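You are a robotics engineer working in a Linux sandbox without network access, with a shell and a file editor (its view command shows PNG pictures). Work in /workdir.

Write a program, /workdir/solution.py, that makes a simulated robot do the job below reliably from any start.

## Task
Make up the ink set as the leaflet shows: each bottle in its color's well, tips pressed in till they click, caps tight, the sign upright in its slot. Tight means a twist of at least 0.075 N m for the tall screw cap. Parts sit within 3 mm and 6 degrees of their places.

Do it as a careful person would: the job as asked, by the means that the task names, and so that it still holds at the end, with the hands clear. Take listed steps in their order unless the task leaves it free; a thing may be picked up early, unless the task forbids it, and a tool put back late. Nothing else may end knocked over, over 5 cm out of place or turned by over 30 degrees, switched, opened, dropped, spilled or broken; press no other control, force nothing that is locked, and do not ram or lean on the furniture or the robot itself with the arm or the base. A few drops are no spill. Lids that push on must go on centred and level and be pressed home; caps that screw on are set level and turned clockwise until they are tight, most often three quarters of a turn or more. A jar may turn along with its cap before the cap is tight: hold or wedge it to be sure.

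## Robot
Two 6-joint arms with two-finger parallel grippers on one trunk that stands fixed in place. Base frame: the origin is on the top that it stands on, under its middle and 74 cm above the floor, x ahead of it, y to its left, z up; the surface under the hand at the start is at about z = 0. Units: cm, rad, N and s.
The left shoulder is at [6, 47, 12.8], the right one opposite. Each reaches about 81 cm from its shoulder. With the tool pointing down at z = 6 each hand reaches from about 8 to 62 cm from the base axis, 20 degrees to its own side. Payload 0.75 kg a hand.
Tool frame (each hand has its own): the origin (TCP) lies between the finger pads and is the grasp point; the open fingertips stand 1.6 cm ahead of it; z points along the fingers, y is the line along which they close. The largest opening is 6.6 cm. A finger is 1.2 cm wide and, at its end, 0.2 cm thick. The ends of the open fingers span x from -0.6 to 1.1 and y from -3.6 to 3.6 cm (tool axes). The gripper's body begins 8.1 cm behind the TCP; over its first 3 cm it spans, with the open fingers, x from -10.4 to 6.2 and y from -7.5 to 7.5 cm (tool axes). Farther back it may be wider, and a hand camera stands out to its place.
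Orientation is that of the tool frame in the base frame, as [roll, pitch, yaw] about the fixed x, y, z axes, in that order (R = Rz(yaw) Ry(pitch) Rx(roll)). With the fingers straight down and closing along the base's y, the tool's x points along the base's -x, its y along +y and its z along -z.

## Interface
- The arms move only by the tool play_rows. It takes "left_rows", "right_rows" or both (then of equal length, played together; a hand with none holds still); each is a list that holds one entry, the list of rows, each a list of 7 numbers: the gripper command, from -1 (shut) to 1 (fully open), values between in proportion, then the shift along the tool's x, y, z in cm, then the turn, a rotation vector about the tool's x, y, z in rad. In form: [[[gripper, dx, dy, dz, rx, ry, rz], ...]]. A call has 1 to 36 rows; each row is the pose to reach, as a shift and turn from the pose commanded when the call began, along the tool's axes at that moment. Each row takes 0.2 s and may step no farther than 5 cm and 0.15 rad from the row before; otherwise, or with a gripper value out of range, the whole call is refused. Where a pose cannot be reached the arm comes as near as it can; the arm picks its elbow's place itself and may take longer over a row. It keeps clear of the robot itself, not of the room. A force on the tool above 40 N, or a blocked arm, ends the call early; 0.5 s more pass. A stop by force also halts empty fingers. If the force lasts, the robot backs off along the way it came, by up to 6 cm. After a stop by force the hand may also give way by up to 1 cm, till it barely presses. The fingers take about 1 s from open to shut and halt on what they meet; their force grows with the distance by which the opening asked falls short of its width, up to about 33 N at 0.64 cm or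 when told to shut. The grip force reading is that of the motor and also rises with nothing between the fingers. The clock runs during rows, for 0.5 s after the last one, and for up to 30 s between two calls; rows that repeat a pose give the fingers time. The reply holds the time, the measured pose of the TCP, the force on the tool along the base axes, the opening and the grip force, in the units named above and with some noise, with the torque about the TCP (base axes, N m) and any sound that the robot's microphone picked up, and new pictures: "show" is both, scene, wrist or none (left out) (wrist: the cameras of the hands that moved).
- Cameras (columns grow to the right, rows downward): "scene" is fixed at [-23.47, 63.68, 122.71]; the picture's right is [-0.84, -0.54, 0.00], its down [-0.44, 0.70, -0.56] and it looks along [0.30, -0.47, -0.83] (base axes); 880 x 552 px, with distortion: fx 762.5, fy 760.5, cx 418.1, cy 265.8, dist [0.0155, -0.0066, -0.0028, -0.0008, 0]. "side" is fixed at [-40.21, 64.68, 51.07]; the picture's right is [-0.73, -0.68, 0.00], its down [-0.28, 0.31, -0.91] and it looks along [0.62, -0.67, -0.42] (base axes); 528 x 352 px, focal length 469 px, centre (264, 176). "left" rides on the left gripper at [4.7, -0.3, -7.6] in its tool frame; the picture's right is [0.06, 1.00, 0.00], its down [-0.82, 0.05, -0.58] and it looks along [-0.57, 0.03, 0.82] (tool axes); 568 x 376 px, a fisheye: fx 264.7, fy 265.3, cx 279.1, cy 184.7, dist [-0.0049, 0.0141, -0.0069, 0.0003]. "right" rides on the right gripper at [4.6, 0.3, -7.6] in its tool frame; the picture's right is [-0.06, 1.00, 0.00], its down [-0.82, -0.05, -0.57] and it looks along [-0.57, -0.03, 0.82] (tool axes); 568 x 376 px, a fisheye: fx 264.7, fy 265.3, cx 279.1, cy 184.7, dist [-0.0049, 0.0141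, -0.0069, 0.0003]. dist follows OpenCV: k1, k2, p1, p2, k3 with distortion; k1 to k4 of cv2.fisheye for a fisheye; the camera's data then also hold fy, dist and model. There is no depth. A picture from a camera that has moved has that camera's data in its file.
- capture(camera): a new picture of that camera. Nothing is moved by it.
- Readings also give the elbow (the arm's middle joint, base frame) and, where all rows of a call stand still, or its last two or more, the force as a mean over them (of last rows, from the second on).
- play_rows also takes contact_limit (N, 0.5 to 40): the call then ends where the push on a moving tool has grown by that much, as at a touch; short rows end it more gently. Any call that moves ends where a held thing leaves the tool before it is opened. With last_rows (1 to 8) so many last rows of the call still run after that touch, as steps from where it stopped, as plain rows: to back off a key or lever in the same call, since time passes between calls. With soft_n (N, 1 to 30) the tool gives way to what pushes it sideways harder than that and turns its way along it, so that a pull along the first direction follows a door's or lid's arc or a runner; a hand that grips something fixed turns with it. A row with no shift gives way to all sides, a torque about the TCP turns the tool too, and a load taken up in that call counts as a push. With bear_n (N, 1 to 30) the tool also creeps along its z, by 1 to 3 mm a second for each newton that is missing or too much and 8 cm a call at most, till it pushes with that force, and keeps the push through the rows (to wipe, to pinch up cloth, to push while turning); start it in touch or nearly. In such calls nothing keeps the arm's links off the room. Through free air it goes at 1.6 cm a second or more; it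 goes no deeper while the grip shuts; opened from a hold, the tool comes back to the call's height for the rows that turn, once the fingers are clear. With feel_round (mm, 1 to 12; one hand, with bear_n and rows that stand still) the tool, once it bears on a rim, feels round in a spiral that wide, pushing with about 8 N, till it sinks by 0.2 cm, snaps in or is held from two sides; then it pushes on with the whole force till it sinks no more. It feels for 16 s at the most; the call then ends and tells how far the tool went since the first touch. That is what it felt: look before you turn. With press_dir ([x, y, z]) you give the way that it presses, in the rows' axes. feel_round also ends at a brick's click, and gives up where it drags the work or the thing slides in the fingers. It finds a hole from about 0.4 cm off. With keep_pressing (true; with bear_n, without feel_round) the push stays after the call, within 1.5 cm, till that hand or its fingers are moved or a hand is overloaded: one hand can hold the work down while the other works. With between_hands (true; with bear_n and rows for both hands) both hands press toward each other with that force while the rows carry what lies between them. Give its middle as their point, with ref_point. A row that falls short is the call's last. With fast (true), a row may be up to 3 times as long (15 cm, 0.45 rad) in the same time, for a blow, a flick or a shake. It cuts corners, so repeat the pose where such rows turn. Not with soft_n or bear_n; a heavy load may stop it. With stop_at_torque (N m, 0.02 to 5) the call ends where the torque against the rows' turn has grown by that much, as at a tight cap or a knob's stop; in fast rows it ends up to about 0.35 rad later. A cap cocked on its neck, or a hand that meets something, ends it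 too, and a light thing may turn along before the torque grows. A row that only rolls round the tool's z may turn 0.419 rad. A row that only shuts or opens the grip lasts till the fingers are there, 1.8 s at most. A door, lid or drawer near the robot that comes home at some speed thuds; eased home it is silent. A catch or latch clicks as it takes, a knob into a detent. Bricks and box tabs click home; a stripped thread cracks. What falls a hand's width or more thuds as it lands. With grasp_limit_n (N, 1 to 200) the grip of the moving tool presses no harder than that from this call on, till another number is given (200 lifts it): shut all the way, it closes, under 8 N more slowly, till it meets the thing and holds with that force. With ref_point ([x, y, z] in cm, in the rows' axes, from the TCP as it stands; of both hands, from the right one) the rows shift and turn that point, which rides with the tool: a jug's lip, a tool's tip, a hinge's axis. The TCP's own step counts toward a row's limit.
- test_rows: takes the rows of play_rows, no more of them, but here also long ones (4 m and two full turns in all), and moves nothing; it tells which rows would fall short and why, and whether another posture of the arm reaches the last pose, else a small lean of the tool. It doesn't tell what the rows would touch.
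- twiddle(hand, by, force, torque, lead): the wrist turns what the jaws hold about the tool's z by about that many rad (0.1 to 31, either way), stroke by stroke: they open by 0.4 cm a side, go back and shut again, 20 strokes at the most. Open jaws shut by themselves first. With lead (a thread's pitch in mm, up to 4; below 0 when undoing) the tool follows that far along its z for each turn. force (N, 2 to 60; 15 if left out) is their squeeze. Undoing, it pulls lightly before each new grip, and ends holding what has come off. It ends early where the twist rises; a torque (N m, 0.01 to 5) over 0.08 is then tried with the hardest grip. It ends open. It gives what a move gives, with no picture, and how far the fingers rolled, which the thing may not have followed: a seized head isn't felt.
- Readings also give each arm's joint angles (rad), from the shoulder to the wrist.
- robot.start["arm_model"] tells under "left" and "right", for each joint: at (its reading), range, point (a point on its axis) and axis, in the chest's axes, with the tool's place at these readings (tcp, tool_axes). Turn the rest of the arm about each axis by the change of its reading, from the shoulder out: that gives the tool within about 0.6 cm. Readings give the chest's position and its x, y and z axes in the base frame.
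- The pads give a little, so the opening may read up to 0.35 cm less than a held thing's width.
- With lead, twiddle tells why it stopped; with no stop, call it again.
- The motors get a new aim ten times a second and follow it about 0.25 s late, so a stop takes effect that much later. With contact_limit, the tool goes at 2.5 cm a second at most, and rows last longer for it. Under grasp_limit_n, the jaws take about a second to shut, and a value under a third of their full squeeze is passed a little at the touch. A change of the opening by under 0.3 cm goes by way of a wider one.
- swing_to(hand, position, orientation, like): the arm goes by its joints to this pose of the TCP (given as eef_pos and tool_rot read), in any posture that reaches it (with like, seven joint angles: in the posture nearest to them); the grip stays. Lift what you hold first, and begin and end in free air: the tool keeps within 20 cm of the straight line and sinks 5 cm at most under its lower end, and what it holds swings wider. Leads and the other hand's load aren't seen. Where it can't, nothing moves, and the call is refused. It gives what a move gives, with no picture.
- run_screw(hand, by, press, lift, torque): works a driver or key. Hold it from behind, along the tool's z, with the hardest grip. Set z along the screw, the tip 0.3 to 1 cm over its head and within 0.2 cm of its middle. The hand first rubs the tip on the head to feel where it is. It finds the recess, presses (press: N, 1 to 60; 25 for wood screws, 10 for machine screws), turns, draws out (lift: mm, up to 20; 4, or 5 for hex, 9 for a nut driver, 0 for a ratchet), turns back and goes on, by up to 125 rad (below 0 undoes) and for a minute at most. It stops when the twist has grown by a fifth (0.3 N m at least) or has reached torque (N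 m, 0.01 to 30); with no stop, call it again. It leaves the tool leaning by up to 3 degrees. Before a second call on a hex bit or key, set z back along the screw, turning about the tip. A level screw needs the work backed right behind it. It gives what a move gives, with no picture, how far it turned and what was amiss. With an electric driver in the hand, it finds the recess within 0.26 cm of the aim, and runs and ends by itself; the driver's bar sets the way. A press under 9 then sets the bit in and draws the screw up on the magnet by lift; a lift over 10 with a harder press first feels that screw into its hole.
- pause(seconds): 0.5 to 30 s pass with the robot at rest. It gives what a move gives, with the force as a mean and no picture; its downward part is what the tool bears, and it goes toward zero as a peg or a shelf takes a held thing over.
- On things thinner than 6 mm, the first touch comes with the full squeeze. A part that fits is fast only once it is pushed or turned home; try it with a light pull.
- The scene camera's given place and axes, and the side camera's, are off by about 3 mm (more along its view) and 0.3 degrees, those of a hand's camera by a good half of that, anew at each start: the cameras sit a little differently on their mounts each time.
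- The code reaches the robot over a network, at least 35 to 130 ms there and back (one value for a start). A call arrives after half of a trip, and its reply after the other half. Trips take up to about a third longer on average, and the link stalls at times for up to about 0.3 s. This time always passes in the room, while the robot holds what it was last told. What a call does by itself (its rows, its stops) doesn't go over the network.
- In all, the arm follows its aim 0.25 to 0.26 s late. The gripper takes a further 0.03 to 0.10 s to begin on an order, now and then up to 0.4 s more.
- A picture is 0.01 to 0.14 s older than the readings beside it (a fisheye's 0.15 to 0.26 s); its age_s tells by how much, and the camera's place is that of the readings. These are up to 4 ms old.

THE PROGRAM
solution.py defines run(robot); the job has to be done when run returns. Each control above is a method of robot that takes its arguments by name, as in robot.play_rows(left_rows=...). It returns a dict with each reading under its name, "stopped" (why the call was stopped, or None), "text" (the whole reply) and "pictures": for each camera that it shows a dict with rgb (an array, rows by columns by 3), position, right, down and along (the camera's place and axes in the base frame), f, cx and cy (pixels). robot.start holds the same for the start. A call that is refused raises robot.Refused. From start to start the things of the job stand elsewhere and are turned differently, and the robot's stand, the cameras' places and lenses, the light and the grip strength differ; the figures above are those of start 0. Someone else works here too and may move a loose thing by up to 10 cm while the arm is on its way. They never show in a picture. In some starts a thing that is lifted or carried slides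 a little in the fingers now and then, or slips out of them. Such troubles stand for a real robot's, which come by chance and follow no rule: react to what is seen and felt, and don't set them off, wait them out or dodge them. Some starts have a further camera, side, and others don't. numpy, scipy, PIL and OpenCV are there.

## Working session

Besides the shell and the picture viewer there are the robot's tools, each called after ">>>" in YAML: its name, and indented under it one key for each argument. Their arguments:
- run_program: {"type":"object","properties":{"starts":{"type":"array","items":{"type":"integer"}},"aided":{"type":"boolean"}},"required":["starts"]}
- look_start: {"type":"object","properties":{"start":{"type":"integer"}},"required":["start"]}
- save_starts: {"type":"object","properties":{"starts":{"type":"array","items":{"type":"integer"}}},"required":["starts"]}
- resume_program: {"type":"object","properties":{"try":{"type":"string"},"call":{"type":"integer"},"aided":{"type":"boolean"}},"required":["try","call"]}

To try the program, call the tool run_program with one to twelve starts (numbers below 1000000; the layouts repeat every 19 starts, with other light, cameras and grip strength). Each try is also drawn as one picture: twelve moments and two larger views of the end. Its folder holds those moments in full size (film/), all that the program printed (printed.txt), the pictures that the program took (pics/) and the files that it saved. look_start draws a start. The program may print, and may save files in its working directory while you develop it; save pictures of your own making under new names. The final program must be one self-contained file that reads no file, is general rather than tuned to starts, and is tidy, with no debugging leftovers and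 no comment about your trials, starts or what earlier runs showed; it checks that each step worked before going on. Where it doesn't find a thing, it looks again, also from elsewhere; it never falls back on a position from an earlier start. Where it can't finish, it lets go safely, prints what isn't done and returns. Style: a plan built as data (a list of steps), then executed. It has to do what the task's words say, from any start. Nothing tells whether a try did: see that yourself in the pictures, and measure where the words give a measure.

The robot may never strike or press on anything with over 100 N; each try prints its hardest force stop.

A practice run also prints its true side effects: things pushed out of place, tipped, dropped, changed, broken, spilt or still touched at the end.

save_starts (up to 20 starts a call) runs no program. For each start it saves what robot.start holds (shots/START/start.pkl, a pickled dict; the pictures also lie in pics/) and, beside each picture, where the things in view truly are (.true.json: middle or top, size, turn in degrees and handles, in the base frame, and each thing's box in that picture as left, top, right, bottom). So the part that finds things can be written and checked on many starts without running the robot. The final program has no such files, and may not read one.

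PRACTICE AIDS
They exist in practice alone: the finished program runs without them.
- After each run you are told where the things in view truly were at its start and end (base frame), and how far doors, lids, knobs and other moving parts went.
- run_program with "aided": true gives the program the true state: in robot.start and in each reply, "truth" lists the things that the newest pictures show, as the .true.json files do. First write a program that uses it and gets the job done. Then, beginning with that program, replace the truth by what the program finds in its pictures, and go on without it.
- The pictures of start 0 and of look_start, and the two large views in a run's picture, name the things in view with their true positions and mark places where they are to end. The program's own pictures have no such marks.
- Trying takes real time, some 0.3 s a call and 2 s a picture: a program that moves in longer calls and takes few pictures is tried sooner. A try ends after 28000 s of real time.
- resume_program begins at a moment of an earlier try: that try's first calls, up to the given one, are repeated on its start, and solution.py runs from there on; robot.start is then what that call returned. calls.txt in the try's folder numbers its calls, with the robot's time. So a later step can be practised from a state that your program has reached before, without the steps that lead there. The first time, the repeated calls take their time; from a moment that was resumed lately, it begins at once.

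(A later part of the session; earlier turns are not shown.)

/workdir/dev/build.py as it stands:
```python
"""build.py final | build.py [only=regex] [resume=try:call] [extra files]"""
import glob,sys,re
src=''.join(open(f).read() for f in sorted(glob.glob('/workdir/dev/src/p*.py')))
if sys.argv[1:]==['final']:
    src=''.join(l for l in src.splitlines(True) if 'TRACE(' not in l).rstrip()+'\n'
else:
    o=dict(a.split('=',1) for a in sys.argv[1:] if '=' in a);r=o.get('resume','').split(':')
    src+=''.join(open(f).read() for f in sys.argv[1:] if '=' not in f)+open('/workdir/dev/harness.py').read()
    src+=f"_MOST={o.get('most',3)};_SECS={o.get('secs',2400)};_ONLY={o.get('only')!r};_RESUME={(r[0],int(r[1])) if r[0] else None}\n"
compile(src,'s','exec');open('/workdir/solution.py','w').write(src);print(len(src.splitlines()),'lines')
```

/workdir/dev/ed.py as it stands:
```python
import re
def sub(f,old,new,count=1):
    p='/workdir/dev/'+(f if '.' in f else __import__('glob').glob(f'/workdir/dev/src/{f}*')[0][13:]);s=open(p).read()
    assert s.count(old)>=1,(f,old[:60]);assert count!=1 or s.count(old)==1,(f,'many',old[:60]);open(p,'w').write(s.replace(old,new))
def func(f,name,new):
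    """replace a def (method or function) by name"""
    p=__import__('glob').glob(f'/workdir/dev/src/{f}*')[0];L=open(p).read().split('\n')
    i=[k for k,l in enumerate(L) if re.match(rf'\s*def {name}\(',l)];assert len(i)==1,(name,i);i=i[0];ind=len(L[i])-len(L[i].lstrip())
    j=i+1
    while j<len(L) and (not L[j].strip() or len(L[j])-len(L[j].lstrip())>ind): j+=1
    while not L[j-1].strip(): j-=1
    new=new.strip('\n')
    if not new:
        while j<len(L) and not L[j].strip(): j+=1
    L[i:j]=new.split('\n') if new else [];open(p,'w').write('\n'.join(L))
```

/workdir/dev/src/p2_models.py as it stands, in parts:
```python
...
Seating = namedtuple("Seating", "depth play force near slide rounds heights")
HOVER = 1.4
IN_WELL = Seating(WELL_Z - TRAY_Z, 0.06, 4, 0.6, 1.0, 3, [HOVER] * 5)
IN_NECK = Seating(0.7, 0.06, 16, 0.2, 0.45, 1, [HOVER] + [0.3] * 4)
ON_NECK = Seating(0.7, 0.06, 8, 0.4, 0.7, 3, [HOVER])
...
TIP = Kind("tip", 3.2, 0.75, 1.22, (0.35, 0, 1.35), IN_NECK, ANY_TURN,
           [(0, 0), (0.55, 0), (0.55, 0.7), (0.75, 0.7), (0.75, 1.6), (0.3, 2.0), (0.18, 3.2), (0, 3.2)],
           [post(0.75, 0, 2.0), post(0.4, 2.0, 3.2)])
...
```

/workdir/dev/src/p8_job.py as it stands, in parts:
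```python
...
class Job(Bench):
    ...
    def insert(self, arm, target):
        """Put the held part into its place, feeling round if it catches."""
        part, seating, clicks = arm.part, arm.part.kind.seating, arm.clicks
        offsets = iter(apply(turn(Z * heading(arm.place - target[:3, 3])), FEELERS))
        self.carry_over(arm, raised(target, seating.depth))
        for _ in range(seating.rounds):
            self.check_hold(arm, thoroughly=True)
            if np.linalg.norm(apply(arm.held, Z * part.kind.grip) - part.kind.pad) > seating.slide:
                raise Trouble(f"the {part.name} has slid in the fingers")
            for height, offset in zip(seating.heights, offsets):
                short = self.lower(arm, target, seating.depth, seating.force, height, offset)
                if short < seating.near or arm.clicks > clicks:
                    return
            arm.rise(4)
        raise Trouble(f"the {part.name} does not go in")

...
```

```bash
cd /workdir/dev; W=130 ./tr 055_start777518 0 900 'follow|settle| view |travel|tray|push|slip|closed'
```

```text
[288 0s] STEP green tip clicked in cpu 1
[288 0s] PICK tip left tilt 0 cost 1.83 [-15.76 7.76 2.8] U -> [3.4 7.03 8.72] U
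[290 569s] confirm tip 0.53 17 [0.39 -0.3 0.01 0. 0. 0.06] err[0.5 -0.2 0.] tilt 0/0 
[292 572s] confirm tip 0.71 20 [-0.11 0.39 -0.08 0. 0. 0.] err[0.4 0.2 -0.1] tilt 0/0 
[302 591s] inhand+ tip (0.62, '[0.06 -0.07 0.29 -0.01 -0.13 -0.]') 21 err[-0.2 0.2 0.9] tilt 1/1 err[-0.3 0.3 0.6] tilt 1/1 
[302 591s] MODE 0
[304 593s] inhand tip (0.61, '[0.07 0.03 -0.06 -0. 0.05 0.]') 15 err[-0.4 -0.1 0.1] tilt 1/1 err[-0.4 -0. 0.2] tilt 1/1 
[310 599s] LOWERED tip [-0.02 0.03 0.] [-0.15 -0.15 3.15 0.17 -0.2 -0.07]
[313 602s] inhand tip (0.62, '[0.05 0.03 0.01 0. 0.02 0.]') 15 err[-0.5 0.2 0.] tilt 0/0 err[-0.5 0.2 0.] tilt 0/0 
[320 608s] ! play_rows {'heard': 'snap'}
[320 608s] LOWERED tip [-0.02 0.02 0.] [-0.45 0.41 -0.21 0.86 0.76 -0.11]
[323 611s] STEP red tip clicked in cpu 4
[323 611s] PICK tip left tilt 7 cost 2.21 [-10.83 -7.5 2.82] U -> [-3.43 7.02 8.72] U
[325 616s] confirm tip 0.58 17 [0.14 0.12 -0. 0. 0. 0.] err? 
[327 618s] confirm tip 0.5 20 [-0.14 0.02 -0.05 0. 0. 0.] err? 
[336 637s] inhand+ tip (0.65, '[-0.1 -0.05 0.2 -0.01 0. 0.]') 23 err? err? 
[336 637s] MODE 1
[338 640s] inhand tip (0.66, '[-0.08 -0.01 0.13 -0. -0.02 0.]') 16 err? err? 
[346 647s] LOWERED tip [-0.02 0.04 0.] [0.16 -0.08 2.35 0.85 0.01 -0.33]
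[347 648s] ! play_rows {'heard': 'snap'}
[349 651s] STEP blue tip clicked in cpu 7
[349 651s] PICK tip right tilt 7 cost 2.14 [-12.93 -13.96 2.82] U -> [3.35 0.05 8.72] U
[352 662s] confirm tip 0.59 17 [-0.37 0.05 -0.05 0. 0. -0.01] err[-0.1 -0. 0.1] tilt 0/0 
[354 664s] confirm tip 0.63 20 [-0.07 0.02 -0.07 0. 0. 0.] err[-0.2 0. 0.] tilt 0/0 
[362 682s] inhand+ tip (0.51, '[0.73 0.02 0.4 0. -0.03 -0.]') 23 err[0.2 0.7 0.5] tilt 0/0 err[-0.1 0.1 0.] tilt 0/0 
[362 682s] MODE 2
[364 684s] inhand tip (0.57, '[-0.19 -0.04 0.17 0.01 -0.06 -0.]') (0.61, '[-0.89 -0.06 0.95 -0. -0.49 -0.]') 16 err[-0.1 0.2 0.3] 
[374 694s] LOWERED tip [-0.28 0.12 0.] [-3.07 0.19 6.59 -0.37 0.05 0.04]
[377 696s] inhand tip (0.63, '[-0.15 -0.05 0.09 0. -0.06 -0.]') 16 err[-0.5 -0.5 -0.1] tilt 0/0 err[-0.4 -0.4 -0.2] tilt 0/0 
[386 704s] ! play_rows {'heard': 'snap'}
[386 704s] LOWERED tip [-0.01 -0.03 0.] [-0.16 -1.9 0.62 -0.84 0.74 0.14]
[389 708s] STEP orange tip clicked in cpu 10
[389 708s] PICK tip right tilt 7 cost 1.97 [8.96 -26.86 2.84] U -> [-3.4 0.01 8.73] U
[391 713s] confirm tip 0.51 17 [-0. -0.74 -0.05 0. 0. -0.] err[-0.3 -0.7 0.3] tilt 0/0 
[393 715s] confirm tip 0.6 20 [0.17 0.48 0.04 0. 0. -0.03] err[-0.2 -0.2 0.4] tilt 0/0 
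[403 735s] inhand+ tip (0.56, '[0.14 -0.12 -0.58 -0.02 -0.04 0.]') 22 err[-0.7 0.8 -1.1] tilt 0/1 err[-0.7 0.6 -0.6] tilt 0/1 
[403 735s] MODE 0
[405 737s] inhand tip (0.59, '[-0.14 -0.08 0.15 -0.01 -0.07 0.]') 16 err[-0.6 0.1 -0.5] tilt 1/2 err[-0.4 0.2 -0.6] tilt 1/2 
[411 743s] LOWERED tip [-0.02 -0.04 0.] [0.18 -0.63 3.95 -0.07 0.1 -0.2]
[414 746s] inhand tip (0.57, '[-0.03 -0.06 0.05 -0.01 -0.02 0.]') 15 err[0.4 -0.3 -0.3] tilt 0/1 err[0.4 -0.3 -0.4] tilt 0/1 
[422 753s] ! play_rows {'heard': 'snap'}
[422 753s] LOWERED tip [-0.01 -0.03 0.] [0.45 -0.15 -0.37 -1.28 0.68 -0.39]
[425 756s] STEP purple tip clicked in cpu 12
[425 756s] PICK tip right tilt 97 cost 1.77 [23.11 -30.6 0.75] L -> [23.13 -30.87 0.75] L
[427 762s] confirm tip 0.64 19 [0.88 -2.04 -0.06 -0. -0. 2.27] err[1.8 -0.9 0.4] tilt 90/90 
[429 765s] confirm tip 0.66 20 [0.65 -0.18 0.04 -0. -0. 0.96] err[2.4 -0.8 0.5] tilt 90/90 
[434 774s] inhand tip (0.56, '[-0.11 -0.03 -0.11 0. -0.01 0.01]') (0.63, '[-0.08 -0.06 0.64 0. -3.07 0.01]') 13 err[-0.3 -2.6 0.3]
[436 776s] inhand tip (0.46, '[-0.14 -0.04 -0.1 0. -0.02 0.01]') (0.55, '[-0.09 -0.08 0.6 0. -3.09 0.02]') 13 err[-0.8 -2.7 0.1] t
[442 782s] LOWERED tip [0. 0. 0.] [-1.41 0.91 -0.12 0.25 0.29 -0.03]
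[445 786s] PICK tip right tilt -38 cost 4.31 [22. -32. 0.75] L -> [3.41 -6.99 8.72] U
[447 794s] confirm tip 0.43 20 [-0.02 4.03 0. 0. -0. -0.49] err[0.7 0.6 0.5] tilt 90/90 
[449 797s] confirm tip 0.35 20 [1.67 0.73 0.13 -0. -0. -0.18] err[2.3 1.3 0.6] tilt 90/90 
[461 822s] inhand+ tip (0.3, '[-0.73 -0.02 -0.28 0. 0.02 0.]') (0.56, '[0.9 0.06 -4.1 0.01 -0.41 0.]') 23 err[-0.5 1.6 -3.7] tilt 
[461 822s] SLID
[461 822s] MODE 1
[463 824s] inhand tip (0.54, '[-0.22 0. -0.03 0. 0.08 0.]') 14 err[-0.9 -0.3 1.1] tilt 2/2 err[-0.9 -0.5 0.9] tilt 2/2 
[470 831s] LOWERED tip [-0.02 -0.03 0.] [-0.65 -1.79 4.3 -0.5 -0.04 0.78]
[473 834s] inhand tip (0.57, '[-0.24 0. -0.09 0.01 0.05 0.]') 14 err[-0.7 0.2 0.2] tilt 0/1 err[-0.7 -0.1 0.2] tilt 0/1 
[479 839s] LOWERED tip [-0.01 -0.03 0.] [0.04 -1.36 3.96 -1.14 -0.88 1.07]
[482 842s] inhand tip (0.55, '[-0.24 -0. -0.08 0. 0.05 0.]') 14 err[-1. 0. 0.7] tilt 0/0 err[-1. -0.2 0.6] tilt 0/0 
[488 847s] LOWERED tip [-0.04 -0.02 0.] [-0.02 -1.85 2.52 -0.83 -0.28 0.45]
[491 850s] inhand tip (0.56, '[-0.23 0.02 -0.09 0.01 0.02 0.]') 14 err[-0.5 0.6 0.8] tilt 0/1 err[-0.4 0.3 0.8] tilt 0/1 
[499 857s] LOWERED tip [-0.01 -0.07 0.] [0.25 -0.73 2.4 -1.02 -0.27 0.7]
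[502 860s] inhand tip (0.55, '[-0.24 0.04 -0.07 0.01 0.05 0.01]') 14 err[-0.1 0.1 0.4] tilt 0/0 err[-0.1 -0.1 0.3] tilt 0/0 
[508 866s] LOWERED tip [-0. 0.01 0.] [0.6 -0.97 2.49 -0.89 -0.43 0.75]
[510 868s] TROUBLE the tip does not go in 
[514 873s] ! play_rows {'heard': 'snap'}
[515 874s] inhand tip (0.49, '[-0.58 0.02 -0.06 0. 0.05 0.]') (0.58, '[-1.25 0.06 -1.45 0.01 -3.53 0.01]') 14 err[-0.7 0.2 4.3] ti
[516 876s] ! play_rows {'stopped': 'stopped in row 5 (right hand): the force on the tool passed its limit at 41 N (the readings ar
[518 878s] STEP purple tip clicked in cpu 17
[521 882s] sighting tip [12.24 -25.93 1.95] L False 0.52 5 err?
[521 882s] search tip 1 [12.24 -25.93 1.95] 1
[526 900s] sighting tip [8.37 -14.67 1.95] L False 0.33 16 err?
[526 900s] search tip 1 [8.37 -14.67 1.95] 1
[531 917s] sighting tip [12.78 -24.25 1.96] L True 0.33 44 err?
[531 917s] sighting tip [13.06 -23.55 1.96] L True 0.25 43 err?
[531 917s] sighting tip [11.23 -25.55 2.79] U True 0.25 44 err?
[531 917s] sighting tip [16.48 -12.15 1.93] L False 0.24 33 err?
[531 917s] search tip 1 [16.48 -12.15 1.93] 1
[535 936s] sighting tip [12.87 -24.45 1.95] L True 0.29 48 err?
[535 936s] sighting tip [12.83 -24.96 1.93] L True 0.26 43 err?
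[535 936s] sighting tip [12.62 -23.57 1.97] L True 0.23 46 err?
[535 936s] sighting tip [-1.74 -28.28 1.94] L False 0.19 28 err?
[535 936s] sighting tip [15.75 -33.59 0.73] L False 0.19 32 err?
[535 936s] sighting tip [12.71 -31.59 1.94] L False 0.19 44 err[2.1 27.1 3.4] tilt 90/0
[535 936s] sighting tip [13.34 -29.74 1.94] L False 0.16 47 err?
[535 936s] search tip 1 [12. -38. 1.] 0
[539 950s] sighting tip [12.77 -24.27 1.96] L True 0.32 48 err?
[539 950s] sighting tip [12.97 -25.85 1.96] L True 0.31 42 err?
[539 950s] sighting tip [13.07 -23.55 1.96] L True 0.24 43 err?
[539 950s] sighting tip [-4.93 -31.03 1.94] L False 0.19 34 err?
[539 950s] sighting tip [21.19 -43.92 0.75] L False 0.19 27 err?
[539 950s] sighting tip [16.68 -12.19 1.95] L True 0.18 59 err?
[539 950s] sighting tip [12.27 -28.14 2.78] U True 0.14 47 err?
[539 950s] search tip 1 [2. -40. 1.] 0
[543 968s] sighting tip [12.47 -25.2 1.95] L True 0.26 41 err?
[543 968s] sighting tip [18.66 -17.59 0.75] L False 0.25 45 err?
[543 968s] search tip 1 [18.66 -17.59 0.75] 1
[547 988s] sighting tip [-15.61 -34.1 0.75] L False 0.38 21 err?
[547 988s] search tip 1 [-15.61 -34.1 0.75] 1
[551 1010s] sighting tip [12.42 -25.26 1.94] L True 0.27 56 err?
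[551 1010s] sighting tip [-15.85 -29.72 0.75] L False 0.25 49 err?
[551 1010s] search tip 1 [-15.85 -29.72 0.75] 1
[557 1046s] sighting tip [-5.47 11.17 1.94] L False 0.32 10 err?
[557 1046s] search tip 1 [-5.47 11.17 1.94] 1
[563 1082s] sighting tip [12.42 -25.26 1.94] L True 0.27 56 err?
[563 1082s] sighting tip [-15.66 -29.71 0.74] L True 0.25 60 err?
[563 1082s] sighting tip [-13.94 -4.57 1.95] L False 0.22 29 err?
[563 1082s] sighting tip [14.62 -25.17 1.96] L True 0.21 63 err?
[563 1082s] sighting tip [-16.93 2.42 1.94] L False 0.21 19 err?
[563 1082s] sighting tip [11.7 -23.43 1.95] L True 0.2 56 err?
[563 1082s] sighting tip [-5.97 -30.19 1.96] L False 0.19 48 err?
[563 1082s] sighting tip [12.53 -29.99 1.95] L False 0.17 58 err?
[563 1082s] sighting tip [-12.88 1.63 1.95] L False 0.12 16 err?
[563 1082s] search tip 1 [-16. 4. 2.2] 0
[568 1116s] sighting tip [12.42 -25.26 1.94] L True 0.27 56 err?
[568 1116s] sighting tip [18.7 -18.34 0.75] L True 0.26 49 err?
[568 1116s] sighting tip [-15.66 -29.71 0.74] L True 0.25 60 err?
[568 1116s] sighting tip [14.62 -25.17 1.96] L True 0.21 63 err?
[568 1116s] sighting tip [11.7 -23.43 1.95] L True 0.2 56 err?
[568 1116s] sighting tip [0.57 -34.66 0.75] L False 0.2 46 err?
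[568 1116s] sighting tip [-5.97 -30.19 1.96] L False 0.19 48 err?
[568 1116s] sighting tip [12.53 -29.99 1.95] L False 0.17 58 err?
[568 1116s] sighting tip [16.73 21.87 1.95] L False 0.13 29 err?
[568 1116s] sighting tip [-15.74 25.23 0.75] L False 0.08 44 err?
[568 1116s] search tip 1 [30. 26. 1.] 0
[572 1141s] sighting tip [12.42 -25.26 1.94] L True 0.27 56 err?
[572 1141s] sighting tip [18.7 -18.34 0.75] L True 0.26 49 err?
[572 1141s] sighting tip [-15.66 -29.71 0.74] L True 0.25 60 err?
[572 1141s] sighting tip [19.34 20.68 1.6] U False 0.23 22 err?
[572 1141s] sighting tip [14.62 -25.17 1.96] L True 0.21 63 err?
[572 1141s] sighting tip [11.7 -23.43 1.95] L True 0.2 56 err?
[572 1141s] sighting tip [0.57 -34.66 0.75] L False 0.2 46 err?
[572 1141s] sighting tip [-5.97 -30.19 1.96] L False 0.19 48 err?
[572 1141s] sighting tip [-12.53 30.93 0.77] L False 0.19 37 err?
[572 1141s] sighting tip [12.53 -29.99 1.95] L False 0.17 58 err?
[572 1141s] sighting tip [-15.74 25.23 0.75] L False 0.08 44 err?
[572 1141s] search tip 1 [20. 40. 1.] 0
[576 1167s] sighting tip [12.42 -25.26 1.94] L True 0.27 56 err?
[576 1167s] sighting tip [18.7 -18.34 0.75] L True 0.26 49 err?
[576 1167s] sighting tip [18.86 19.25 0.76] L False 0.25 31 err?
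[576 1167s] search tip 1 [18.86 19.25 0.76] 1
[580 1196s] sighting tip [12.42 -25.26 1.94] L True 0.27 56 err?
[580 1196s] sighting tip [18.7 -18.34 0.75] L True 0.26 49 err?
[580 1196s] sighting tip [-15.66 -29.71 0.74] L True 0.25 60 err?
[580 1196s] sighting tip [18.05 18.92 0.76] L True 0.24 55 err?
[580 1196s] sighting tip [14.62 -25.17 1.96] L True 0.21 63 err?
[580 1196s] sighting tip [11.7 -23.43 1.95] L True 0.2 56 err?
[580 1196s] sighting tip [0.57 -34.66 0.75] L False 0.2 46 err?
[580 1196s] sighting tip [-5.97 -30.19 1.96] L False 0.19 48 err?
[580 1196s] sighting tip [23.91 49.88 0.75] L False 0.17 13 err?
[580 1196s] sighting tip [12.53 -29.99 1.95] L False 0.17 58 err?
[580 1196s] sighting tip [-12.59 30.89 0.76] L False 0.16 37 err?
[580 1196s] sighting tip [-15.74 25.23 0.75] L False 0.07 44 err?
[580 1196s] search tip 1 [6. 48. 1.] 0
[584 1225s] PICK tip right tilt 0 cost 1.86 [12.59 -34.2 1.63] U -> [3.41 -6.99 8.72] U
[587 1232s] confirm tip 0.42 17 [-0.48 -0.23 -0.01 0. 0. 0.03] err[-0.7 -0.3 0.3] tilt 0/0 
[589 1234s] confirm tip 0.75 20 [0.06 -0.2 0.06 0. 0. 0.] err[-0.6 -0.5 0.4] tilt 0/0 
[597 1252s] inhand+ tip (0.57, '[0.29 -0.07 -0.7 -0.02 -0.05 0.]') 21 err[-0.9 0.3 -1.4] tilt 0/1 err[-1. 0.1 -0.7] tilt 0/1 
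[597 1252s] MODE 2
[599 1254s] inhand tip (0.48, '[-0.07 -0.02 0.08 -0. -0.05 -0.]') 15 err[-0.1 -0.2 0.] tilt 2/1 err[-0.1 -0.2 -0.1] tilt 2/1 
[607 1262s] LOWERED tip [0.27 0.03 0.] [1.97 -0.39 -5.84 -0.74 0.87 0.1]
[610 1265s] above right 0.0 [0.98 0.5 1.19 -0.06 1.52 -0.03]
[612 1267s] confirm tip 0.01 14 [1.16 -0.09 0.03 0. 0. 0.15] err? 
[612 1267s] TROUBLE the tip is not as it was 
[614 1269s] STEP purple tip clicked in cpu 164
[620 1287s] at goal tip 0.09 21 
[623 1291s] sighting tip [13.19 -17.81 1.95] L False 0.49 5 err[10.9 -15.1 -7.5] tilt 90/88
[623 1291s] search tip 1 [13.19 -17.81 1.95] 1
[627 1306s] sighting tip [11.86 -15.32 1.95] L True 0.36 34 err[-2.4 9.8 -7.5] tilt 90/88
[627 1306s] sighting tip [11.99 -18.3 1.95] L True 0.3 33 err[-1.1 -20. -7.5] tilt 90/88
[627 1306s] sighting tip [-11.73 -32.18 1.94] L False 0.27 17 err?
[627 1306s] search tip 1 [-11.73 -32.18 1.94] 1
[631 1325s] sighting tip [11.86 -15.32 1.95] L True 0.36 34 err[-2.4 9.8 -7.5] tilt 90/88
[631 1325s] sighting tip [13.02 -24.4 1.95] L False 0.3 24 err?
[631 1325s] search tip 1 [13.02 -24.4 1.95] 1
[635 1341s] sighting tip [11.89 -15.34 1.95] L True 0.24 55 err[-2.1 9.6 -7.5] tilt 90/88
[635 1341s] sighting tip [12.67 -22.99 1.95] L True 0.23 61 err?
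[635 1341s] sighting tip [12.67 -19.52 1.94] L True 0.22 59 err?
[635 1341s] sighting tip [-16.04 30.16 0.75] L False 0.13 14 err?
[635 1341s] search tip 1 [30. 36. 1.] 0
[640 1360s] sighting tip [11.89 -15.34 1.95] L True 0.24 55 err[-2.1 9.6 -7.5] tilt 90/88
[640 1360s] sighting tip [12.67 -22.99 1.95] L True 0.23 61 err?
[640 1360s] sighting tip [12.67 -19.52 1.94] L True 0.22 59 err?
[640 1360s] sighting tip [9.56 -29.75 1.95] L False 0.16 40 err?
[640 1360s] sighting tip [-16.04 30.16 0.75] L False 0.13 14 err?
[640 1360s] sighting tip [-15.71 25.08 1.95] L False 0.11 13 err?
[640 1360s] search tip 1 [14. 48. 1.] 0
[644 1378s] sighting tip [-15.37 -30.06 0.76] L False 0.26 41 err?
[644 1378s] search tip 1 [-15.37 -30.06 0.76] 1
[649 1410s] sighting tip [11.71 -21.7 1.96] L False 0.24 59 err?
[649 1410s] search tip 1 [11.71 -21.7 1.96] 1
[653 1434s] sighting tip [-15.35 -30.05 0.74] L True 0.27 58 err?
[653 1434s] sighting tip [12.39 -16.82 1.95] L True 0.26 69 err[2.9 -5.2 -7.5] tilt 90/88
[653 1434s] sighting tip [11.9 -15.25 1.94] L True 0.24 63 err[-2. 10.5 -7.6] tilt 90/88
[653 1434s] sighting tip [19.52 22.76 1.95] L False 0.21 24 err?
[653 1434s] sighting tip [12.64 -22.54 1.95] L True 0.21 72 err?
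[653 1434s] sighting tip [-7.33 -32.06 1.94] L False 0.17 60 err?
[653 1434s] sighting tip [-13.61 -53.84 0.76] L False 0.16 18 err?
[653 1434s] sighting tip [-13.69 -32.16 0.74] L True 0.15 50 err?
[653 1434s] sighting tip [-14.9 24.47 0.75] L False 0.09 22 err?
[653 1434s] sighting tip [-15.49 21.03 1.95] L False 0.08 17 err?
[653 1434s] search tip 1 [-8. 48. 1.] 0
[658 1458s] sighting tip [-15.35 -30.05 0.74] L True 0.27 58 err?
[658 1458s] sighting tip [12.39 -16.82 1.95] L True 0.26 69 err[2.9 -5.2 -7.5] tilt 90/88
[658 1458s] sighting tip [-15.32 7.13 0.75] L False 0.24 16 err?
[658 1458s] search tip 1 [-15.32 7.13 0.75] 1
[663 1484s] sighting tip [-15.35 -30.05 0.74] L True 0.27 58 err?
[663 1484s] sighting tip [12.39 -16.82 1.95] L True 0.26 69 err[2.9 -5.2 -7.5] tilt 90/88
[663 1484s] sighting tip [11.9 -15.25 1.94] L True 0.24 63 err[-2. 10.5 -7.6] tilt 90/88
[663 1484s] sighting tip [19.52 22.76 1.95] L False 0.21 24 err?
[663 1484s] sighting tip [4.39 -31.13 0.74] L False 0.21 42 err?
[663 1484s] sighting tip [12.64 -22.54 1.95] L True 0.2 72 err?
[663 1484s] sighting tip [12.66 -22.97 1.94] L True 0.2 70 err?
[663 1484s] sighting tip [-3.19 -34.85 0.74] L False 0.17 31 err?
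[663 1484s] sighting tip [-7.33 -32.06 1.94] L False 0.17 60 err?
< truncated lines 217-220 >
...h tip 1 [-26. -12. 1.] 0
[668 1518s] sighting tip [-15.59 -30.12 0.76] L True 0.28 59 err?
[668 1518s] sighting tip [12.39 -16.82 1.95] L True 0.25 69 err[2.9 -5.2 -7.5] tilt 90/88
[668 1518s] sighting tip [11.9 -15.25 1.94] L True 0.23 63 err[-2. 10.5 -7.6] tilt 90/88
[668 1518s] sighting tip [19.52 22.76 1.95] L False 0.21 24 err?
[668 1518s] sighting tip [4.39 -31.13 0.74] L False 0.21 42 err?
[668 1518s] sighting tip [12.64 -22.54 1.95] L True 0.2 72 err?
[668 1518s] sighting tip [12.66 -22.97 1.94] L True 0.2 70 err?
[668 1518s] sighting tip [-3.19 -34.85 0.74] L False 0.17 31 err?
[668 1518s] sighting tip [-7.33 -32.06 1.94] L False 0.17 60 err?
[668 1518s] sighting tip [-15.15 23.28 1.95] L False 0.14 29 err?
[668 1518s] sighting tip [-14.97 19.83 1.94] L False 0.09 26 err?
[668 1518s] search tip 1 [30. -40. 1.] 0
[672 1545s] sighting tip [-15.59 -30.12 0.76] L True 0.28 59 err?
[672 1545s] sighting tip [12.39 -16.82 1.95] L True 0.25 69 err[2.9 -5.2 -7.5] tilt 90/88
[672 1545s] sighting tip [11.9 -15.25 1.94] L True 0.23 63 err[-2. 10.5 -7.6] tilt 90/88
[672 1545s] sighting tip [19.52 22.76 1.95] L False 0.21 24 err?
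[672 1545s] sighting tip [4.39 -31.13 0.74] L False 0.21 42 err?
[672 1545s] sighting tip [12.64 -22.54 1.95] L True 0.2 72 err?
[672 1545s] sighting tip [12.66 -22.97 1.94] L True 0.2 70 err?
[672 1545s] sighting tip [-3.19 -34.85 0.74] L False 0.17 31 err?
[672 1545s] sighting tip [-7.33 -32.06 1.94] L False 0.17 60 err?
[672 1545s] sighting tip [3.36 -25.7 1.93] L False 0.17 40 err?
[672 1545s] sighting tip [-15.15 23.28 1.95] L False 0.14 29 err?
[672 1545s] sighting tip [-14.97 19.83 1.94] L False 0.09 26 err?
[672 1545s] search tip 1 [0. 8. 4.22] 0
[677 1578s] sighting tip [-15.59 -30.12 0.76] L True 0.28 59 err?
[677 1578s] sighting tip [12.39 -16.82 1.95] L True 0.25 69 err[2.9 -5.2 -7.5] tilt 90/88
[677 1578s] sighting tip [11.9 -15.25 1.94] L True 0.23 63 err[-2. 10.5 -7.6] tilt 90/88
[677 1578s] sighting tip [4.39 -31.13 0.74] L False 0.21 42 err?
[677 1578s] sighting tip [12.66 -22.97 1.94] L True 0.2 70 err?
[677 1578s] sighting tip [12.64 -22.54 1.95] L True 0.2 72 err?
[677 1578s] sighting tip [18.94 21.57 1.6] U False 0.19 23 err?
[677 1578s] sighting tip [-3.19 -34.85 0.74] L False 0.17 31 err?
[677 1578s] sighting tip [-7.33 -32.06 1.94] L False 0.17 60 err?
[677 1578s] sighting tip [-15.93 30.01 0.74] L False 0.07 34 err?
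[677 1578s] sighting tip [-15.01 25.1 1.94] L False 0.01 34 err?
[677 1578s] sighting tip [-15.01 19.11 1.93] L False -0.01 33 err?
[677 1578s] search tip 1 [2. 42. 1.] 0
[681 1608s] sighting tip [-15.59 -30.12 0.76] L True 0.28 59 err?
[681 1608s] sighting tip [19.63 22.55 1.93] L False 0.26 28 err?
[681 1608s] search tip 1 [19.63 22.55 1.93] 1
[688 1640s] sighting tip [5.59 -12.96 1.96] L False 0.31 1 err?
[688 1640s] search tip 1 [5.59 -12.96 1.96] 1
[692 1651s] sighting tip [13.03 -15.89 1.96] L False 0.32 19 err[9.3 4.1 -7.4] tilt 90/88
[692 1651s] search tip 1 [13.03 -15.89 1.96] 1
[696 1662s] sighting tip [11.97 -16.7 1.97] L True 0.34 52 err[-1.3 -4. -7.3] tilt 90/88
[696 1662s] sighting tip [10.54 -0.8 1.95] L False 0.15 13 err?
[696 1662s] search tip 1 [0. 0. 4.22] 0
[701 1678s] sighting tip [11.97 -16.7 1.97] L True 0.34 52 err[-1.3 -4. -7.3] tilt 90/88
[701 1678s] sighting tip [12.17 -18.9 1.96] L False 0.25 47 err[0.7 -26. -7.4] tilt 90/88
[701 1678s] search tip 1 [12.17 -18.9 1.96] 1
[706 1700s] sighting tip [12.87 -16.09 1.95] L True 0.29 62 err[7.7 2.1 -7.5] tilt 90/88
[706 1700s] sighting tip [3.32 -25.23 1.95] L False 0.27 6 err?
[706 1700s] search tip 1 [3.32 -25.23 1.95] 1
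[711 1720s] sighting tip [12.85 -16.28 1.98] L True 0.3 68 err[7.5 0.2 -7.2] tilt 90/88
[711 1720s] sighting tip [11.99 -16.91 1.94] L True 0.26 69 err[-1.1 -6.1 -7.6] tilt 90/88
[711 1720s] sighting tip [-15.72 -4.78 1.95] L False 0.24 16 err?
[711 1720s] search tip 1 [-15.72 -4.78 1.95] 1
[717 1751s] sighting tip [12.85 -16.28 1.98] L True 0.3 68 err[7.5 0.2 -7.2] tilt 90/88
[717 1751s] sighting tip [11.99 -16.91 1.94] L True 0.26 69 err[-1.1 -6.1 -7.6] tilt 90/88
[717 1751s] sighting tip [-11.73 -31.61 1.95] L False 0.24 35 err?
[717 1751s] sighting tip [13.1 -19.74 2.8] U True 0.2 67 err?
[717 1751s] sighting tip [11.2 -21.65 1.95] L True 0.19 66 err?
[717 1751s] sighting tip [12.52 -23.08 1.92] L False 0.18 62 err?
[717 1751s] sighting tip [-5.2 -31.7 1.95] L False 0.13 42 err?
[717 1751s] sighting tip [-14.8 18.83 1.95] L False 0.1 30 err?
[717 1751s] search tip 1 [4. 10. 4.22] 0
[722 1779s] sighting tip [-14.98 -31.98 1.94] L False 0.3 18 err?
[722 1779s] search tip 1 [-14.98 -31.98 1.94] 1
[726 1804s] sighting tip [-0.61 -32.19 1.94] L False 0.27 38 err?
[726 1804s] search tip 1 [-0.61 -32.19 1.94] 1
[730 1825s] sighting tip [12.88 -16.88 1.95] L True 0.33 68 err[7.8 -5.8 -7.5] tilt 90/88
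[730 1825s] sighting tip [12.85 -16.22 1.96] L True 0.29 67 err[7.5 0.8 -7.4] tilt 90/88
[730 1825s] sighting tip [-5.92 -29.83 0.74] L False 0.24 45 err?
[730 1825s] search tip 1 [-5.92 -29.83 0.74] 1
[734 1850s] sighting tip [12.88 -16.88 1.95] L True 0.33 68 err[7.8 -5.8 -7.5] tilt 90/88
[734 1850s] sighting tip [12.85 -16.22 1.96] L True 0.29 67 err[7.5 0.8 -7.4] tilt 90/88
[734 1850s] sighting tip [11.63 -21.06 1.95] L True 0.22 70 err?
[734 1850s] sighting tip [13.1 -19.74 2.8] U True 0.2 67 err?
[734 1850s] sighting tip [12.52 -23.08 1.92] L False 0.17 62 err?
[734 1850s] sighting tip [34.41 -48.81 0.74] L False 0.16 22 err?
[734 1850s] sighting tip [-10.42 -32.19 0.76] L False 0.16 59 err?
[734 1850s] sighting tip [-5.51 -31.19 1.94] L True 0.16 72 err?
[734 1850s] sighting tip [-15.12 19.17 1.95] L False 0.13 30 err?
[734 1850s] sighting tip [-15.15 25.24 1.96] L False 0.09 32 err?
[734 1850s] sighting tip [22.5 38.49 0.75] L False 0.08 20 err?
[734 1850s] sighting tip [-16.37 30.29 0.74] L False 0.03 30 err?
[734 1850s] search tip 1 [18. 48. 1.] 0
[739 1881s] sighting tip [12.88 -16.88 1.95] L True 0.33 68 err[7.8 -5.8 -7.5] tilt 90/88
[739 1881s] sighting tip [12.85 -16.22 1.96] L True 0.29 67 err[7.5 0.8 -7.4] tilt 90/88
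[739 1881s] sighting tip [11.63 -21.06 1.95] L True 0.22 70 err?
[739 1881s] sighting tip [13.1 -19.74 2.8] U True 0.2 67 err?
[739 1881s] sighting tip [12.52 -23.08 1.92] L False 0.17 62 err?
[739 1881s] sighting tip [34.41 -48.81 0.74] L False 0.16 22 err?
[739 1881s] sighting tip [-10.42 -32.19 0.76] L False 0.16 59 err?
[739 1881s] sighting tip [-5.51 -31.19 1.94] L True 0.16 72 err?
[739 1881s] sighting tip [-15.65 22.01 0.76] L False 0.14 29 err?
[739 1881s] sighting tip [-15.12 19.17 1.95] L False 0.13 30 err?
[739 1881s] sighting tip [-15.16 25.24 1.96] L False 0.06 32 err?
[739 1881s] sighting tip [21.87 40.25 1.61] U False 0.05 18 err?
[739 1881s] sighting tip [-16.4 30.3 0.75] L False 0.02 30 err?
[739 1881s] search tip 1 [30. 32. 1.] 0
[743 1907s] sighting tip [12.88 -16.88 1.95] L True 0.33 68 err[7.8 -5.8 -7.5] tilt 90/88
[743 1907s] sighting tip [12.85 -16.22 1.96] L True 0.29 67 err[7.5 0.8 -7.4] tilt 90/88
[743 1907s] sighting tip [-15.64 -29.94 0.72] L True 0.23 59 err?
[743 1907s] sighting tip [11.63 -21.06 1.95] L True 0.22 70 err?
[743 1907s] sighting tip [13.1 -19.74 2.8] U True 0.2 67 err?
[743 1907s] sighting tip [12.52 -23.08 1.92] L False 0.17 62 err?
[743 1907s] sighting tip [-12.86 29.04 1.96] L False 0.17 32 err?
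[743 1907s] sighting tip [34.41 -48.81 0.74] L False 0.16 22 err?
[743 1907s] sighting tip [-10.42 -32.19 0.76] L False 0.16 59 err?
[743 1907s] sighting tip [-5.51 -31.19 1.94] L True 0.16 72 err?
[743 1907s] sighting tip [-15.65 22.01 0.76] L False 0.14 29 err?
[743 1907s] sighting tip [-15.12 19.17 1.95] L False 0.13 30 err?
[743 1907s] sighting tip [-15.16 25.24 1.96] L False 0.06 32 err?
[743 1907s] sighting tip [-16.4 30.3 0.75] L False 0.02 30 err?
[743 1907s] search tip 1 [-8. 48. 1.] 0
[747 1937s] sighting tip [12.88 -16.88 1.95] L True 0.33 68 err[7.8 -5.8 -7.5] tilt 90/88
[747 1937s] sighting tip [12.85 -16.22 1.96] L True 0.29 67 err[7.5 0.8 -7.4] tilt 90/88
[747 1937s] sighting tip [-15.64 -29.94 0.72] L True 0.23 59 err?
[747 1937s] sighting tip [11.63 -21.06 1.95] L True 0.22 70 err?
[747 1937s] sighting tip [13.1 -19.74 2.8] U True 0.2 67 err?
[747 1937s] sighting tip [12.52 -23.08 1.92] L False 0.17 62 err?
[747 1937s] sighting tip [-12.86 29.04 1.96] L False 0.17 32 err?
[747 1937s] sighting tip [34.41 -48.81 0.74] L False 0.16 22 err?
[747 1937s] sighting tip [-10.42 -32.19 0.76] L False 0.16 59 err?
[747 1937s] sighting tip [-5.51 -31.19 1.94] L True 0.16 72 err?
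[747 1937s] sighting tip [-15.65 22.01 0.76] L False 0.14 29 err?
[747 1937s] sighting tip [-15.12 19.17 1.95] L False 0.13 30 err?
[747 1937s] sighting tip [-15.91 29.84 0.73] L False 0.08 33 err?
[747 1937s] sighting tip [-15.16 25.24 1.96] L False 0.06 32 err?
[747 1937s] sighting tip [-15.19 26.03 0.72] L False 0.05 32 err?
[747 1937s] search tip 1 [30. -48. 1.] 0
[752 1969s] TROUBLE no tip is to be found 
[755 1972s] STEP purple tip clicked in cpu 474
[758 1975s] sighting tip [13.23 -17.81 1.95] L False 0.48 5 err[11.3 -15.1 -7.5] tilt 90/88
[758 1975s] search tip 1 [13.23 -17.81 1.95] 1
[762 1989s] sighting tip [0.86 -26.57 1.95] L False 0.46 7 err?
[762 1989s] search tip 1 [0.86 -26.57 1.95] 1
[766 2002s] sighting tip [11.95 -15.36 1.94] L True 0.32 43 err[-1.5 9.4 -7.6] tilt 90/88
[766 2002s] sighting tip [12.01 -19. 1.94] L True 0.31 41 err[-0.9 -27. -7.6] tilt 90/88
[766 2002s] sighting tip [8.63 -28.02 1.94] L False 0.29 19 err?
[766 2002s] search tip 1 [8.63 -28.02 1.94] 1
[770 2016s] sighting tip [-15.29 -33.92 0.75] L False 0.33 11 err?
[770 2016s] search tip 1 [-15.29 -33.92 0.75] 1
[774 2036s] sighting tip [-5.9 -30.18 0.76] L False 0.32 32 err?
[774 2036s] search tip 1 [-5.9 -30.18 0.76] 1
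[778 2060s] sighting tip [11.92 -15.51 1.93] L True 0.28 60 err[-1.8 7.9 -7.7] tilt 90/88
[778 2060s] sighting tip [-5.63 11.18 1.94] L False 0.24 11 err?
[778 2060s] search tip 1 [-5.63 11.18 1.94] 1
[784 2092s] sighting tip [11.92 -15.51 1.93] L True 0.28 60 err[-1.8 7.9 -7.7] tilt 90/88
[784 2092s] sighting tip [18. -9.5 1.96] L False 0.24 22 err?
[784 2092s] search tip 1 [18. -9.5 1.96] 1
[788 2116s] sighting tip [11.98 -15.41 1.96] L True 0.32 65 err[-1.2 8.9 -7.4] tilt 90/88
[788 2116s] sighting tip [-4.51 -30.85 0.75] L True 0.23 56 err?
[788 2116s] sighting tip [5.91 38.55 0.75] L False 0.22 7 err?
[788 2116s] sighting tip [12.14 -18.44 1.98] L True 0.21 60 err[0.4 -21.4 -7.2] tilt 90/88
[788 2116s] sighting tip [-13.53 4.52 1.95] L False 0.2 21 err?
[788 2116s] sighting tip [15.33 -17.1 1.94] L True 0.2 53 err?
[788 2116s] sighting tip [14.07 -21.95 1.95] L False 0.18 63 err?
[788 2116s] sighting tip [11.54 -22.63 1.95] L False 0.18 61 err?
[788 2116s] sighting tip [-15.55 23.34 1.95] L False 0.05 33 err?
[788 2116s] search tip 1 [4. 48. 1.] 0
[793 2144s] sighting tip [11.98 -15.41 1.96] L True 0.32 65 err[-1.2 8.9 -7.4] tilt 90/88
[793 2144s] sighting tip [-4.51 -30.85 0.75] L True 0.23 56 err?
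[793 2144s] sighting tip [12.14 -18.44 1.98] L True 0.21 60 err[0.4 -21.4 -7.2] tilt 90/88
[793 2144s] sighting tip [-13.53 4.52 1.95] L False 0.2 21 err?
[793 2144s] sighting tip [15.33 -17.1 1.94] L True 0.2 53 err?
[793 2144s] sighting tip [-10.54 -32.17 0.76] L False 0.19 64 err?
[793 2144s] sighting tip [14.07 -21.95 1.95] L False 0.18 63 err?
[793 2144s] sighting tip [11.54 -22.63 1.95] L False 0.18 61 err?
[793 2144s] sighting tip [-15.55 23.34 1.95] L False 0.05 33 err?
[793 2144s] sighting tip [-15.29 19.9 1.96] L False 0.01 35 err?
[793 2144s] search tip 1 [30. 26. 1.] 0
[797 2167s] sighting tip [11.98 -15.41 1.96] L True 0.32 65 err[-1.2 8.9 -7.4] tilt 90/88
[797 2167s] sighting tip [-14.4 -5.13 1.96] L False 0.25 36 err?
[797 2167s] search tip 1 [-14.4 -5.13 1.96] 1
[802 2200s] sighting tip [11.98 -15.41 1.96] L True 0.32 65 err[-1.2 8.9 -7.4] tilt 90/88
[802 2200s] sighting tip [-4.51 -30.85 0.75] L True 0.23 56 err?
[802 2200s] sighting tip [12.14 -18.44 1.98] L True 0.21 60 err[0.4 -21.4 -7.2] tilt 90/88
[802 2200s] sighting tip [-13.53 4.52 1.95] L False 0.2 21 err?
[802 2200s] sighting tip [15.33 -17.1 1.94] L True 0.2 53 err?
[802 2200s] sighting tip [-10.54 -32.17 0.76] L False 0.19 64 err?
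[802 2200s] sighting tip [14.07 -21.95 1.95] L False 0.18 63 err?
[802 2200s] sighting tip [11.54 -22.63 1.95] L False 0.18 61 err?
[802 2200s] sighting tip [-15.47 24.52 0.74] L False 0.1 40 err?
[802 2200s] sighting tip [-15.12 28.26 0.76] L False 0.09 39 err?
[802 2200s] sighting tip [-15.38 20.89 0.76] L False 0.03 40 err?
[802 2200s] sighting tip [-13.95 27.75 1.96] L False -0.02 40 err?
[802 2200s] search tip 1 [14. 40. 1.] 0
[807 2232s] sighting tip [11.98 -15.41 1.96] L True 0.32 65 err[-1.2 8.9 -7.4] tilt 90/88
[807 2232s] sighting tip [-4.51 -30.85 0.75] L True 0.23 56 err?
[807 2232s] sighting tip [12.14 -18.44 1.98] L True 0.21 60 err[0.4 -21.4 -7.2] tilt 90/88
[807 2232s] sighting tip [15.33 -17.1 1.94] L True 0.2 53 err?
[807 2232s] sighting tip [-10.54 -32.17 0.76] L False 0.19 64 err?
[807 2232s] sighting tip [14.07 -21.95 1.95] L False 0.18 63 err?
[807 2232s] sighting tip [11.54 -22.63 1.95] L False 0.18 61 err?
[807 2232s] sighting tip [6.6 -27.91 1.94] L True 0.16 73 err?
[807 2232s] sighting tip [-15.47 24.52 0.74] L False 0.09 40 err?
[807 2232s] sighting tip [-15.12 28.17 0.76] L False 0.08 39 err?
[807 2232s] sighting tip [-15.38 20.89 0.76] L False 0.02 40 err?
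[807 2232s] search tip 1 [30. -30. 1.] 0
[812 2260s] sighting tip [11.98 -15.42 1.95] L True 0.33 65 err[-1.2 8.8 -7.5] tilt 90/88
[812 2260s] sighting tip [-15.77 -29.85 0.74] L False 0.25 53 err?
[812 2260s] search tip 1 [-15.77 -29.85 0.74] 1
[818 2303s] sighting tip [11.98 -15.42 1.95] L True 0.33 65 err[-1.2 8.8 -7.5] tilt 90/88
[818 2303s] sighting tip [-4.5 -30.86 0.75] L True 0.23 56 err?
[818 2303s] sighting tip [14.07 -21.96 1.94] L False 0.23 63 err?
[818 2303s] sighting tip [-15.88 -29.87 0.74] L True 0.22 64 err?
[818 2303s] sighting tip [18.36 -13.62 1.94] L False 0.22 63 err?
[818 2303s] sighting tip [12.13 -22.81 1.95] L False 0.2 58 err?
[818 2303s] sighting tip [14.51 -18.18 1.94] L True 0.17 53 err?
[818 2303s] sighting tip [12.14 -18.67 1.94] L True 0.16 60 err[0.4 -23.7 -7.6] tilt 90/88
[818 2303s] sighting tip [-10.32 -32.59 0.76] L False 0.16 62 err?
[818 2303s] sighting tip [-15.09 28.22 0.78] L False 0.12 39 err?
[818 2303s] sighting tip [13.43 -25.27 1.95] L False 0.1 53 err?
[818 2303s] sighting tip [-15.51 23.33 1.97] L False 0.09 40 err?
[818 2303s] sighting tip [-15.24 19.92 1.95] L False 0.0 43 err?
[818 2303s] search tip 1 [30. 48. 1.] 0
[826 2344s] sighting tip [13.19 -17.8 1.95] L False 0.48 5 err[10.9 -15. -7.5] tilt 90/88
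[826 2344s] search tip 1 [13.19 -17.8 1.95] 1
[830 2359s] sighting tip [0.97 -26.56 1.96] L False 0.42 7 err?
[830 2359s] search tip 1 [0.97 -26.56 1.96] 1
[834 2372s] sighting tip [-15.22 -33.94 0.75] L False 0.35 11 err?
[834 2372s] search tip 1 [-15.22 -33.94 0.75] 1
```

```bash
cd /workdir/dev; cat > t52.py <<'EOF'
import glob,re,sys,numpy as np
rows={}
for f in sorted(sum([glob.glob(f'/workdir/runs/{g}_*/trace.txt') for g in sys.argv[1:]],[])):
    if '052_start319970' in f or '052_start777518' in f: continue
    for l in open(f).read().splitlines():
        l=re.sub(r' +',' ',l).replace('[ ','[').replace(' ]',']')
        m=re.match(r'\[(\d+) .*LOWERED (.*?) (\[.*?\]) \[(.*?)\]',l)
        if m and m[3]!='[0. 0. 0.]': rows.setdefault(m[2].split()[-1],[]).append(float(m[4].split()[2]))
for k,v in rows.items():
    h,e=np.histogram(v,np.arange(-12,20,1.0));print(k,len(v),' '.join(f'{int(a)}:{b}' for a,b in zip(e,h) if b))
EOF
python t52.py 044 045 046 047 048 049 050 052
```

```text
bottle 191 -2:1 -1:27 0:69 1:7 2:1 3:2 4:1 6:1 7:1 8:3 9:1 10:2 11:5 12:6 13:44 14:15 15:4 16:1
tip 108 -4:1 -3:1 -2:13 -1:63 0:24 1:6
cap 116 -2:2 -1:59 0:44 1:1 2:1 3:1 5:3 6:5
sign 281 -1:63 0:95 1:3 2:6 3:4 4:9 5:5 6:7 7:8 8:4 9:5 10:47 11:23
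```

```bash
cd /workdir/dev; cat > e38.py <<'EOF'
from ed import *
sub('p8','if short < seating.near or','if abs(short) < seating.near or')
sub('p2','Seating(0.7, 0.06, 16, 0.2,','Seating(0.7, 0.06, 16, 0.35,')
EOF
python e38.py; cat > x_weak.py <<'EOF'

_lw=Job.lower;_mode=[-1]
def _lower(self,arm,target,depth,force,height=HOVER,offset=np.zeros(3)):
    if arm.part.kind is TIP and depth:
        _mode[0]+=1
        short=_lw(self,arm,target,depth,[3,6][_mode[0]%2],height,offset)
        return 0 if short<0.5 else short
    return _lw(self,arm,target,depth,force,height,offset)
Job.lower=_lower
EOF
python build.py resume=052_start777518:288 only='tip' most=1 secs=600 x_weak.py
```

```text
2024 lines
```

>>> resume_program:
  try: "052_start777518"
  call: 288
  aided: true

```text
start 777518: the program ran to its end; ended at 942 s after 259 calls; force stops 0; side effects: none; picture: runs/056_start777518/film.png
truly, at the start (base frame, cm): square red bottle middle [6.7, 27.1, 1.4], turned -142.0 degrees; square orange bottle middle [32.2, 17.0, 4.3], turned 25.0 degrees; square yellow bottle middle [14.8, 12.3, 4.3], turned 62.0 degrees; square green bottle middle [41.6, 13.0, 4.3], turned -118.0 degrees; square blue bottle middle [32.1, 34.8, 3.1], turned 109.0 degrees; square purple bottle middle [18.7, 5.6, 4.3], turned -162.0 degrees; rainbow sign middle [43.7, 0.0, 7.5], turned -90.0 degrees; dropper tip middle [52.4, -30.7, 0.7], turned -84.0 degrees; tall screw cap middle [27.8, -35.3, 1.2], turned 179.0 degrees; dropper tip middle [38.4, -26.9, 2.8], turned 88.0 degrees; tall screw cap middle [15.2, 0.4, 3.3], turned 111.0 degrees; dropper tip middle [16.3, -13.9, 2.8], turned -81.0 degrees; tall screw cap middle [17.8, -35.1, 1.2], turned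 11.0 degrees; dropper tip middle [13.7, 7.8, 2.8], turned 30.0 degrees; tall screw cap middle [43.8, -14.2, 3.3], turned -12.0 degrees; dropper tip middle [41.9, -34.3, 1.6], turned -55.0 degrees
truly, at the end (base frame, cm): square red bottle middle [26.0, 7.0, 6.3], turned 180.0 degrees; square orange bottle middle [26.0, -0.1, 6.3], turned 0.0 degrees; square yellow bottle middle [26.0, -7.0, 6.3], turned 90.0 degrees; square green bottle middle [32.9, 7.0, 6.3], turned 179.0 degrees; square blue bottle middle [32.8, -0.1, 6.3], turned 89.0 degrees; square purple bottle middle [32.8, -7.1, 6.3], turned -90.0 degrees; rainbow sign middle [43.5, 0.0, 7.4], turned -90.0 degrees; dropper tip middle [32.8, -7.0, 10.3], turned -45.0 degrees; tall screw cap middle [27.8, -35.3, 1.2], turned 179.0 degrees; dropper tip middle [26.0, -0.1, 10.3], turned 110.0 degrees; tall screw cap middle [15.2, 0.4, 3.3], turned 111.0 degrees; dropper tip middle [32.8, -0.1, 10.3], turned -150.0 degrees; tall screw cap middle [17.8, -35.1, 1.2], turned 11.0 degrees; dropper tip middle [32.9, 6.9, 10.3], turned 54.0 degrees; tall screw cap middle [43.8, -14.2, 3.3], turned -12.0 degrees; dropper tip middle [41.9, -34.3, 1.6], turned -55.0 degrees
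ABORTED
real 758 cpu 20 calls 547
```

```bash
cd /workdir/dev; W=110 ./tr 056_start777518 0 900 | grep -E "STEP|LOWERED|PRESSED|snap|TROUBLE|above|BLOCK" | head -50
```

```text
[288 0s] STEP green tip clicked in cpu 1
[307 596s] LOWERED tip [-0.02 0.03 0.] [-0.02 0.1 5.46 0.35 -0.32 -0.42]
[314 603s] LOWERED tip [-0.02 0.02 0.] [-0.04 -0.49 4.66 0.46 0.46 0.21]
[317 607s] above left 0.0 [0.96 0.48 1.22 0.02 1.48 0.01]
[328 619s] ! play_rows {'heard': 'snap'}
[329 619s] PRESSED True
[331 623s] STEP red tip clicked in cpu 5
[354 659s] LOWERED tip [-0.02 0.04 0.] [-0.19 0. 5.39 0.26 -0.23 -0.14]
[362 667s] LOWERED tip [-0.02 0.02 0.] [-0.12 -0.33 4.65 0.33 0.39 0.05]
[365 670s] above left 0.0 [1.09 0.35 1.42 0.02 1.4 0.01]
[375 681s] ! play_rows {'heard': 'snap'}
[376 682s] PRESSED True
[378 684s] STEP blue tip clicked in cpu 9
[402 726s] LOWERED tip [-0.02 -0.03 0.] [-0.03 -0.51 5.24 -0.08 -0.32 0.24]
[409 732s] LOWERED tip [-0.01 -0.03 0.] [-0.43 -1.58 4.62 -0.39 0.4 -0.33]
[412 736s] above left 0.0 [1.04 0.75 0.75 0.02 1.68 0.01]
[422 754s] ! play_rows {'heard': 'snap'}
[423 755s] PRESSED True
[425 758s] STEP orange tip clicked in cpu 13
[448 798s] LOWERED tip [-0.02 -0.04 0.] [-0.17 -0.38 5.77 -0.61 -0.29 0.1]
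[456 805s] LOWERED tip [-0.01 -0.03 0.] [0.27 -1.08 4.7 -0.55 -0.07 0.08]
[459 808s] above left 0.0 [1.15 0.59 1.03 0.02 1.55 0.01]
[470 827s] ! play_rows {'heard': 'snap'}
[471 828s] PRESSED True
[473 831s] STEP purple tip clicked in cpu 16
[490 860s] LOWERED tip [0. 0. 0.] [0.18 -1.94 0.41 0.21 -0.04 -0.49]
[523 914s] LOWERED tip [-0.02 -0.03 0.] [0.31 -0.75 5.65 -0.24 -0.01 0.71]
[530 920s] LOWERED tip [-0.01 -0.03 0.] [-0.03 -2.36 4.61 -0.96 -0. 0.41]
[533 924s] above right 0.0 [0.98 0.5 1.19 -0.06 1.52 -0.03]
[544 939s] ! play_rows {'heard': 'snap'}
[545 940s] PRESSED True
[547 942s] STEP yellow tip clicked in cpu 20
```

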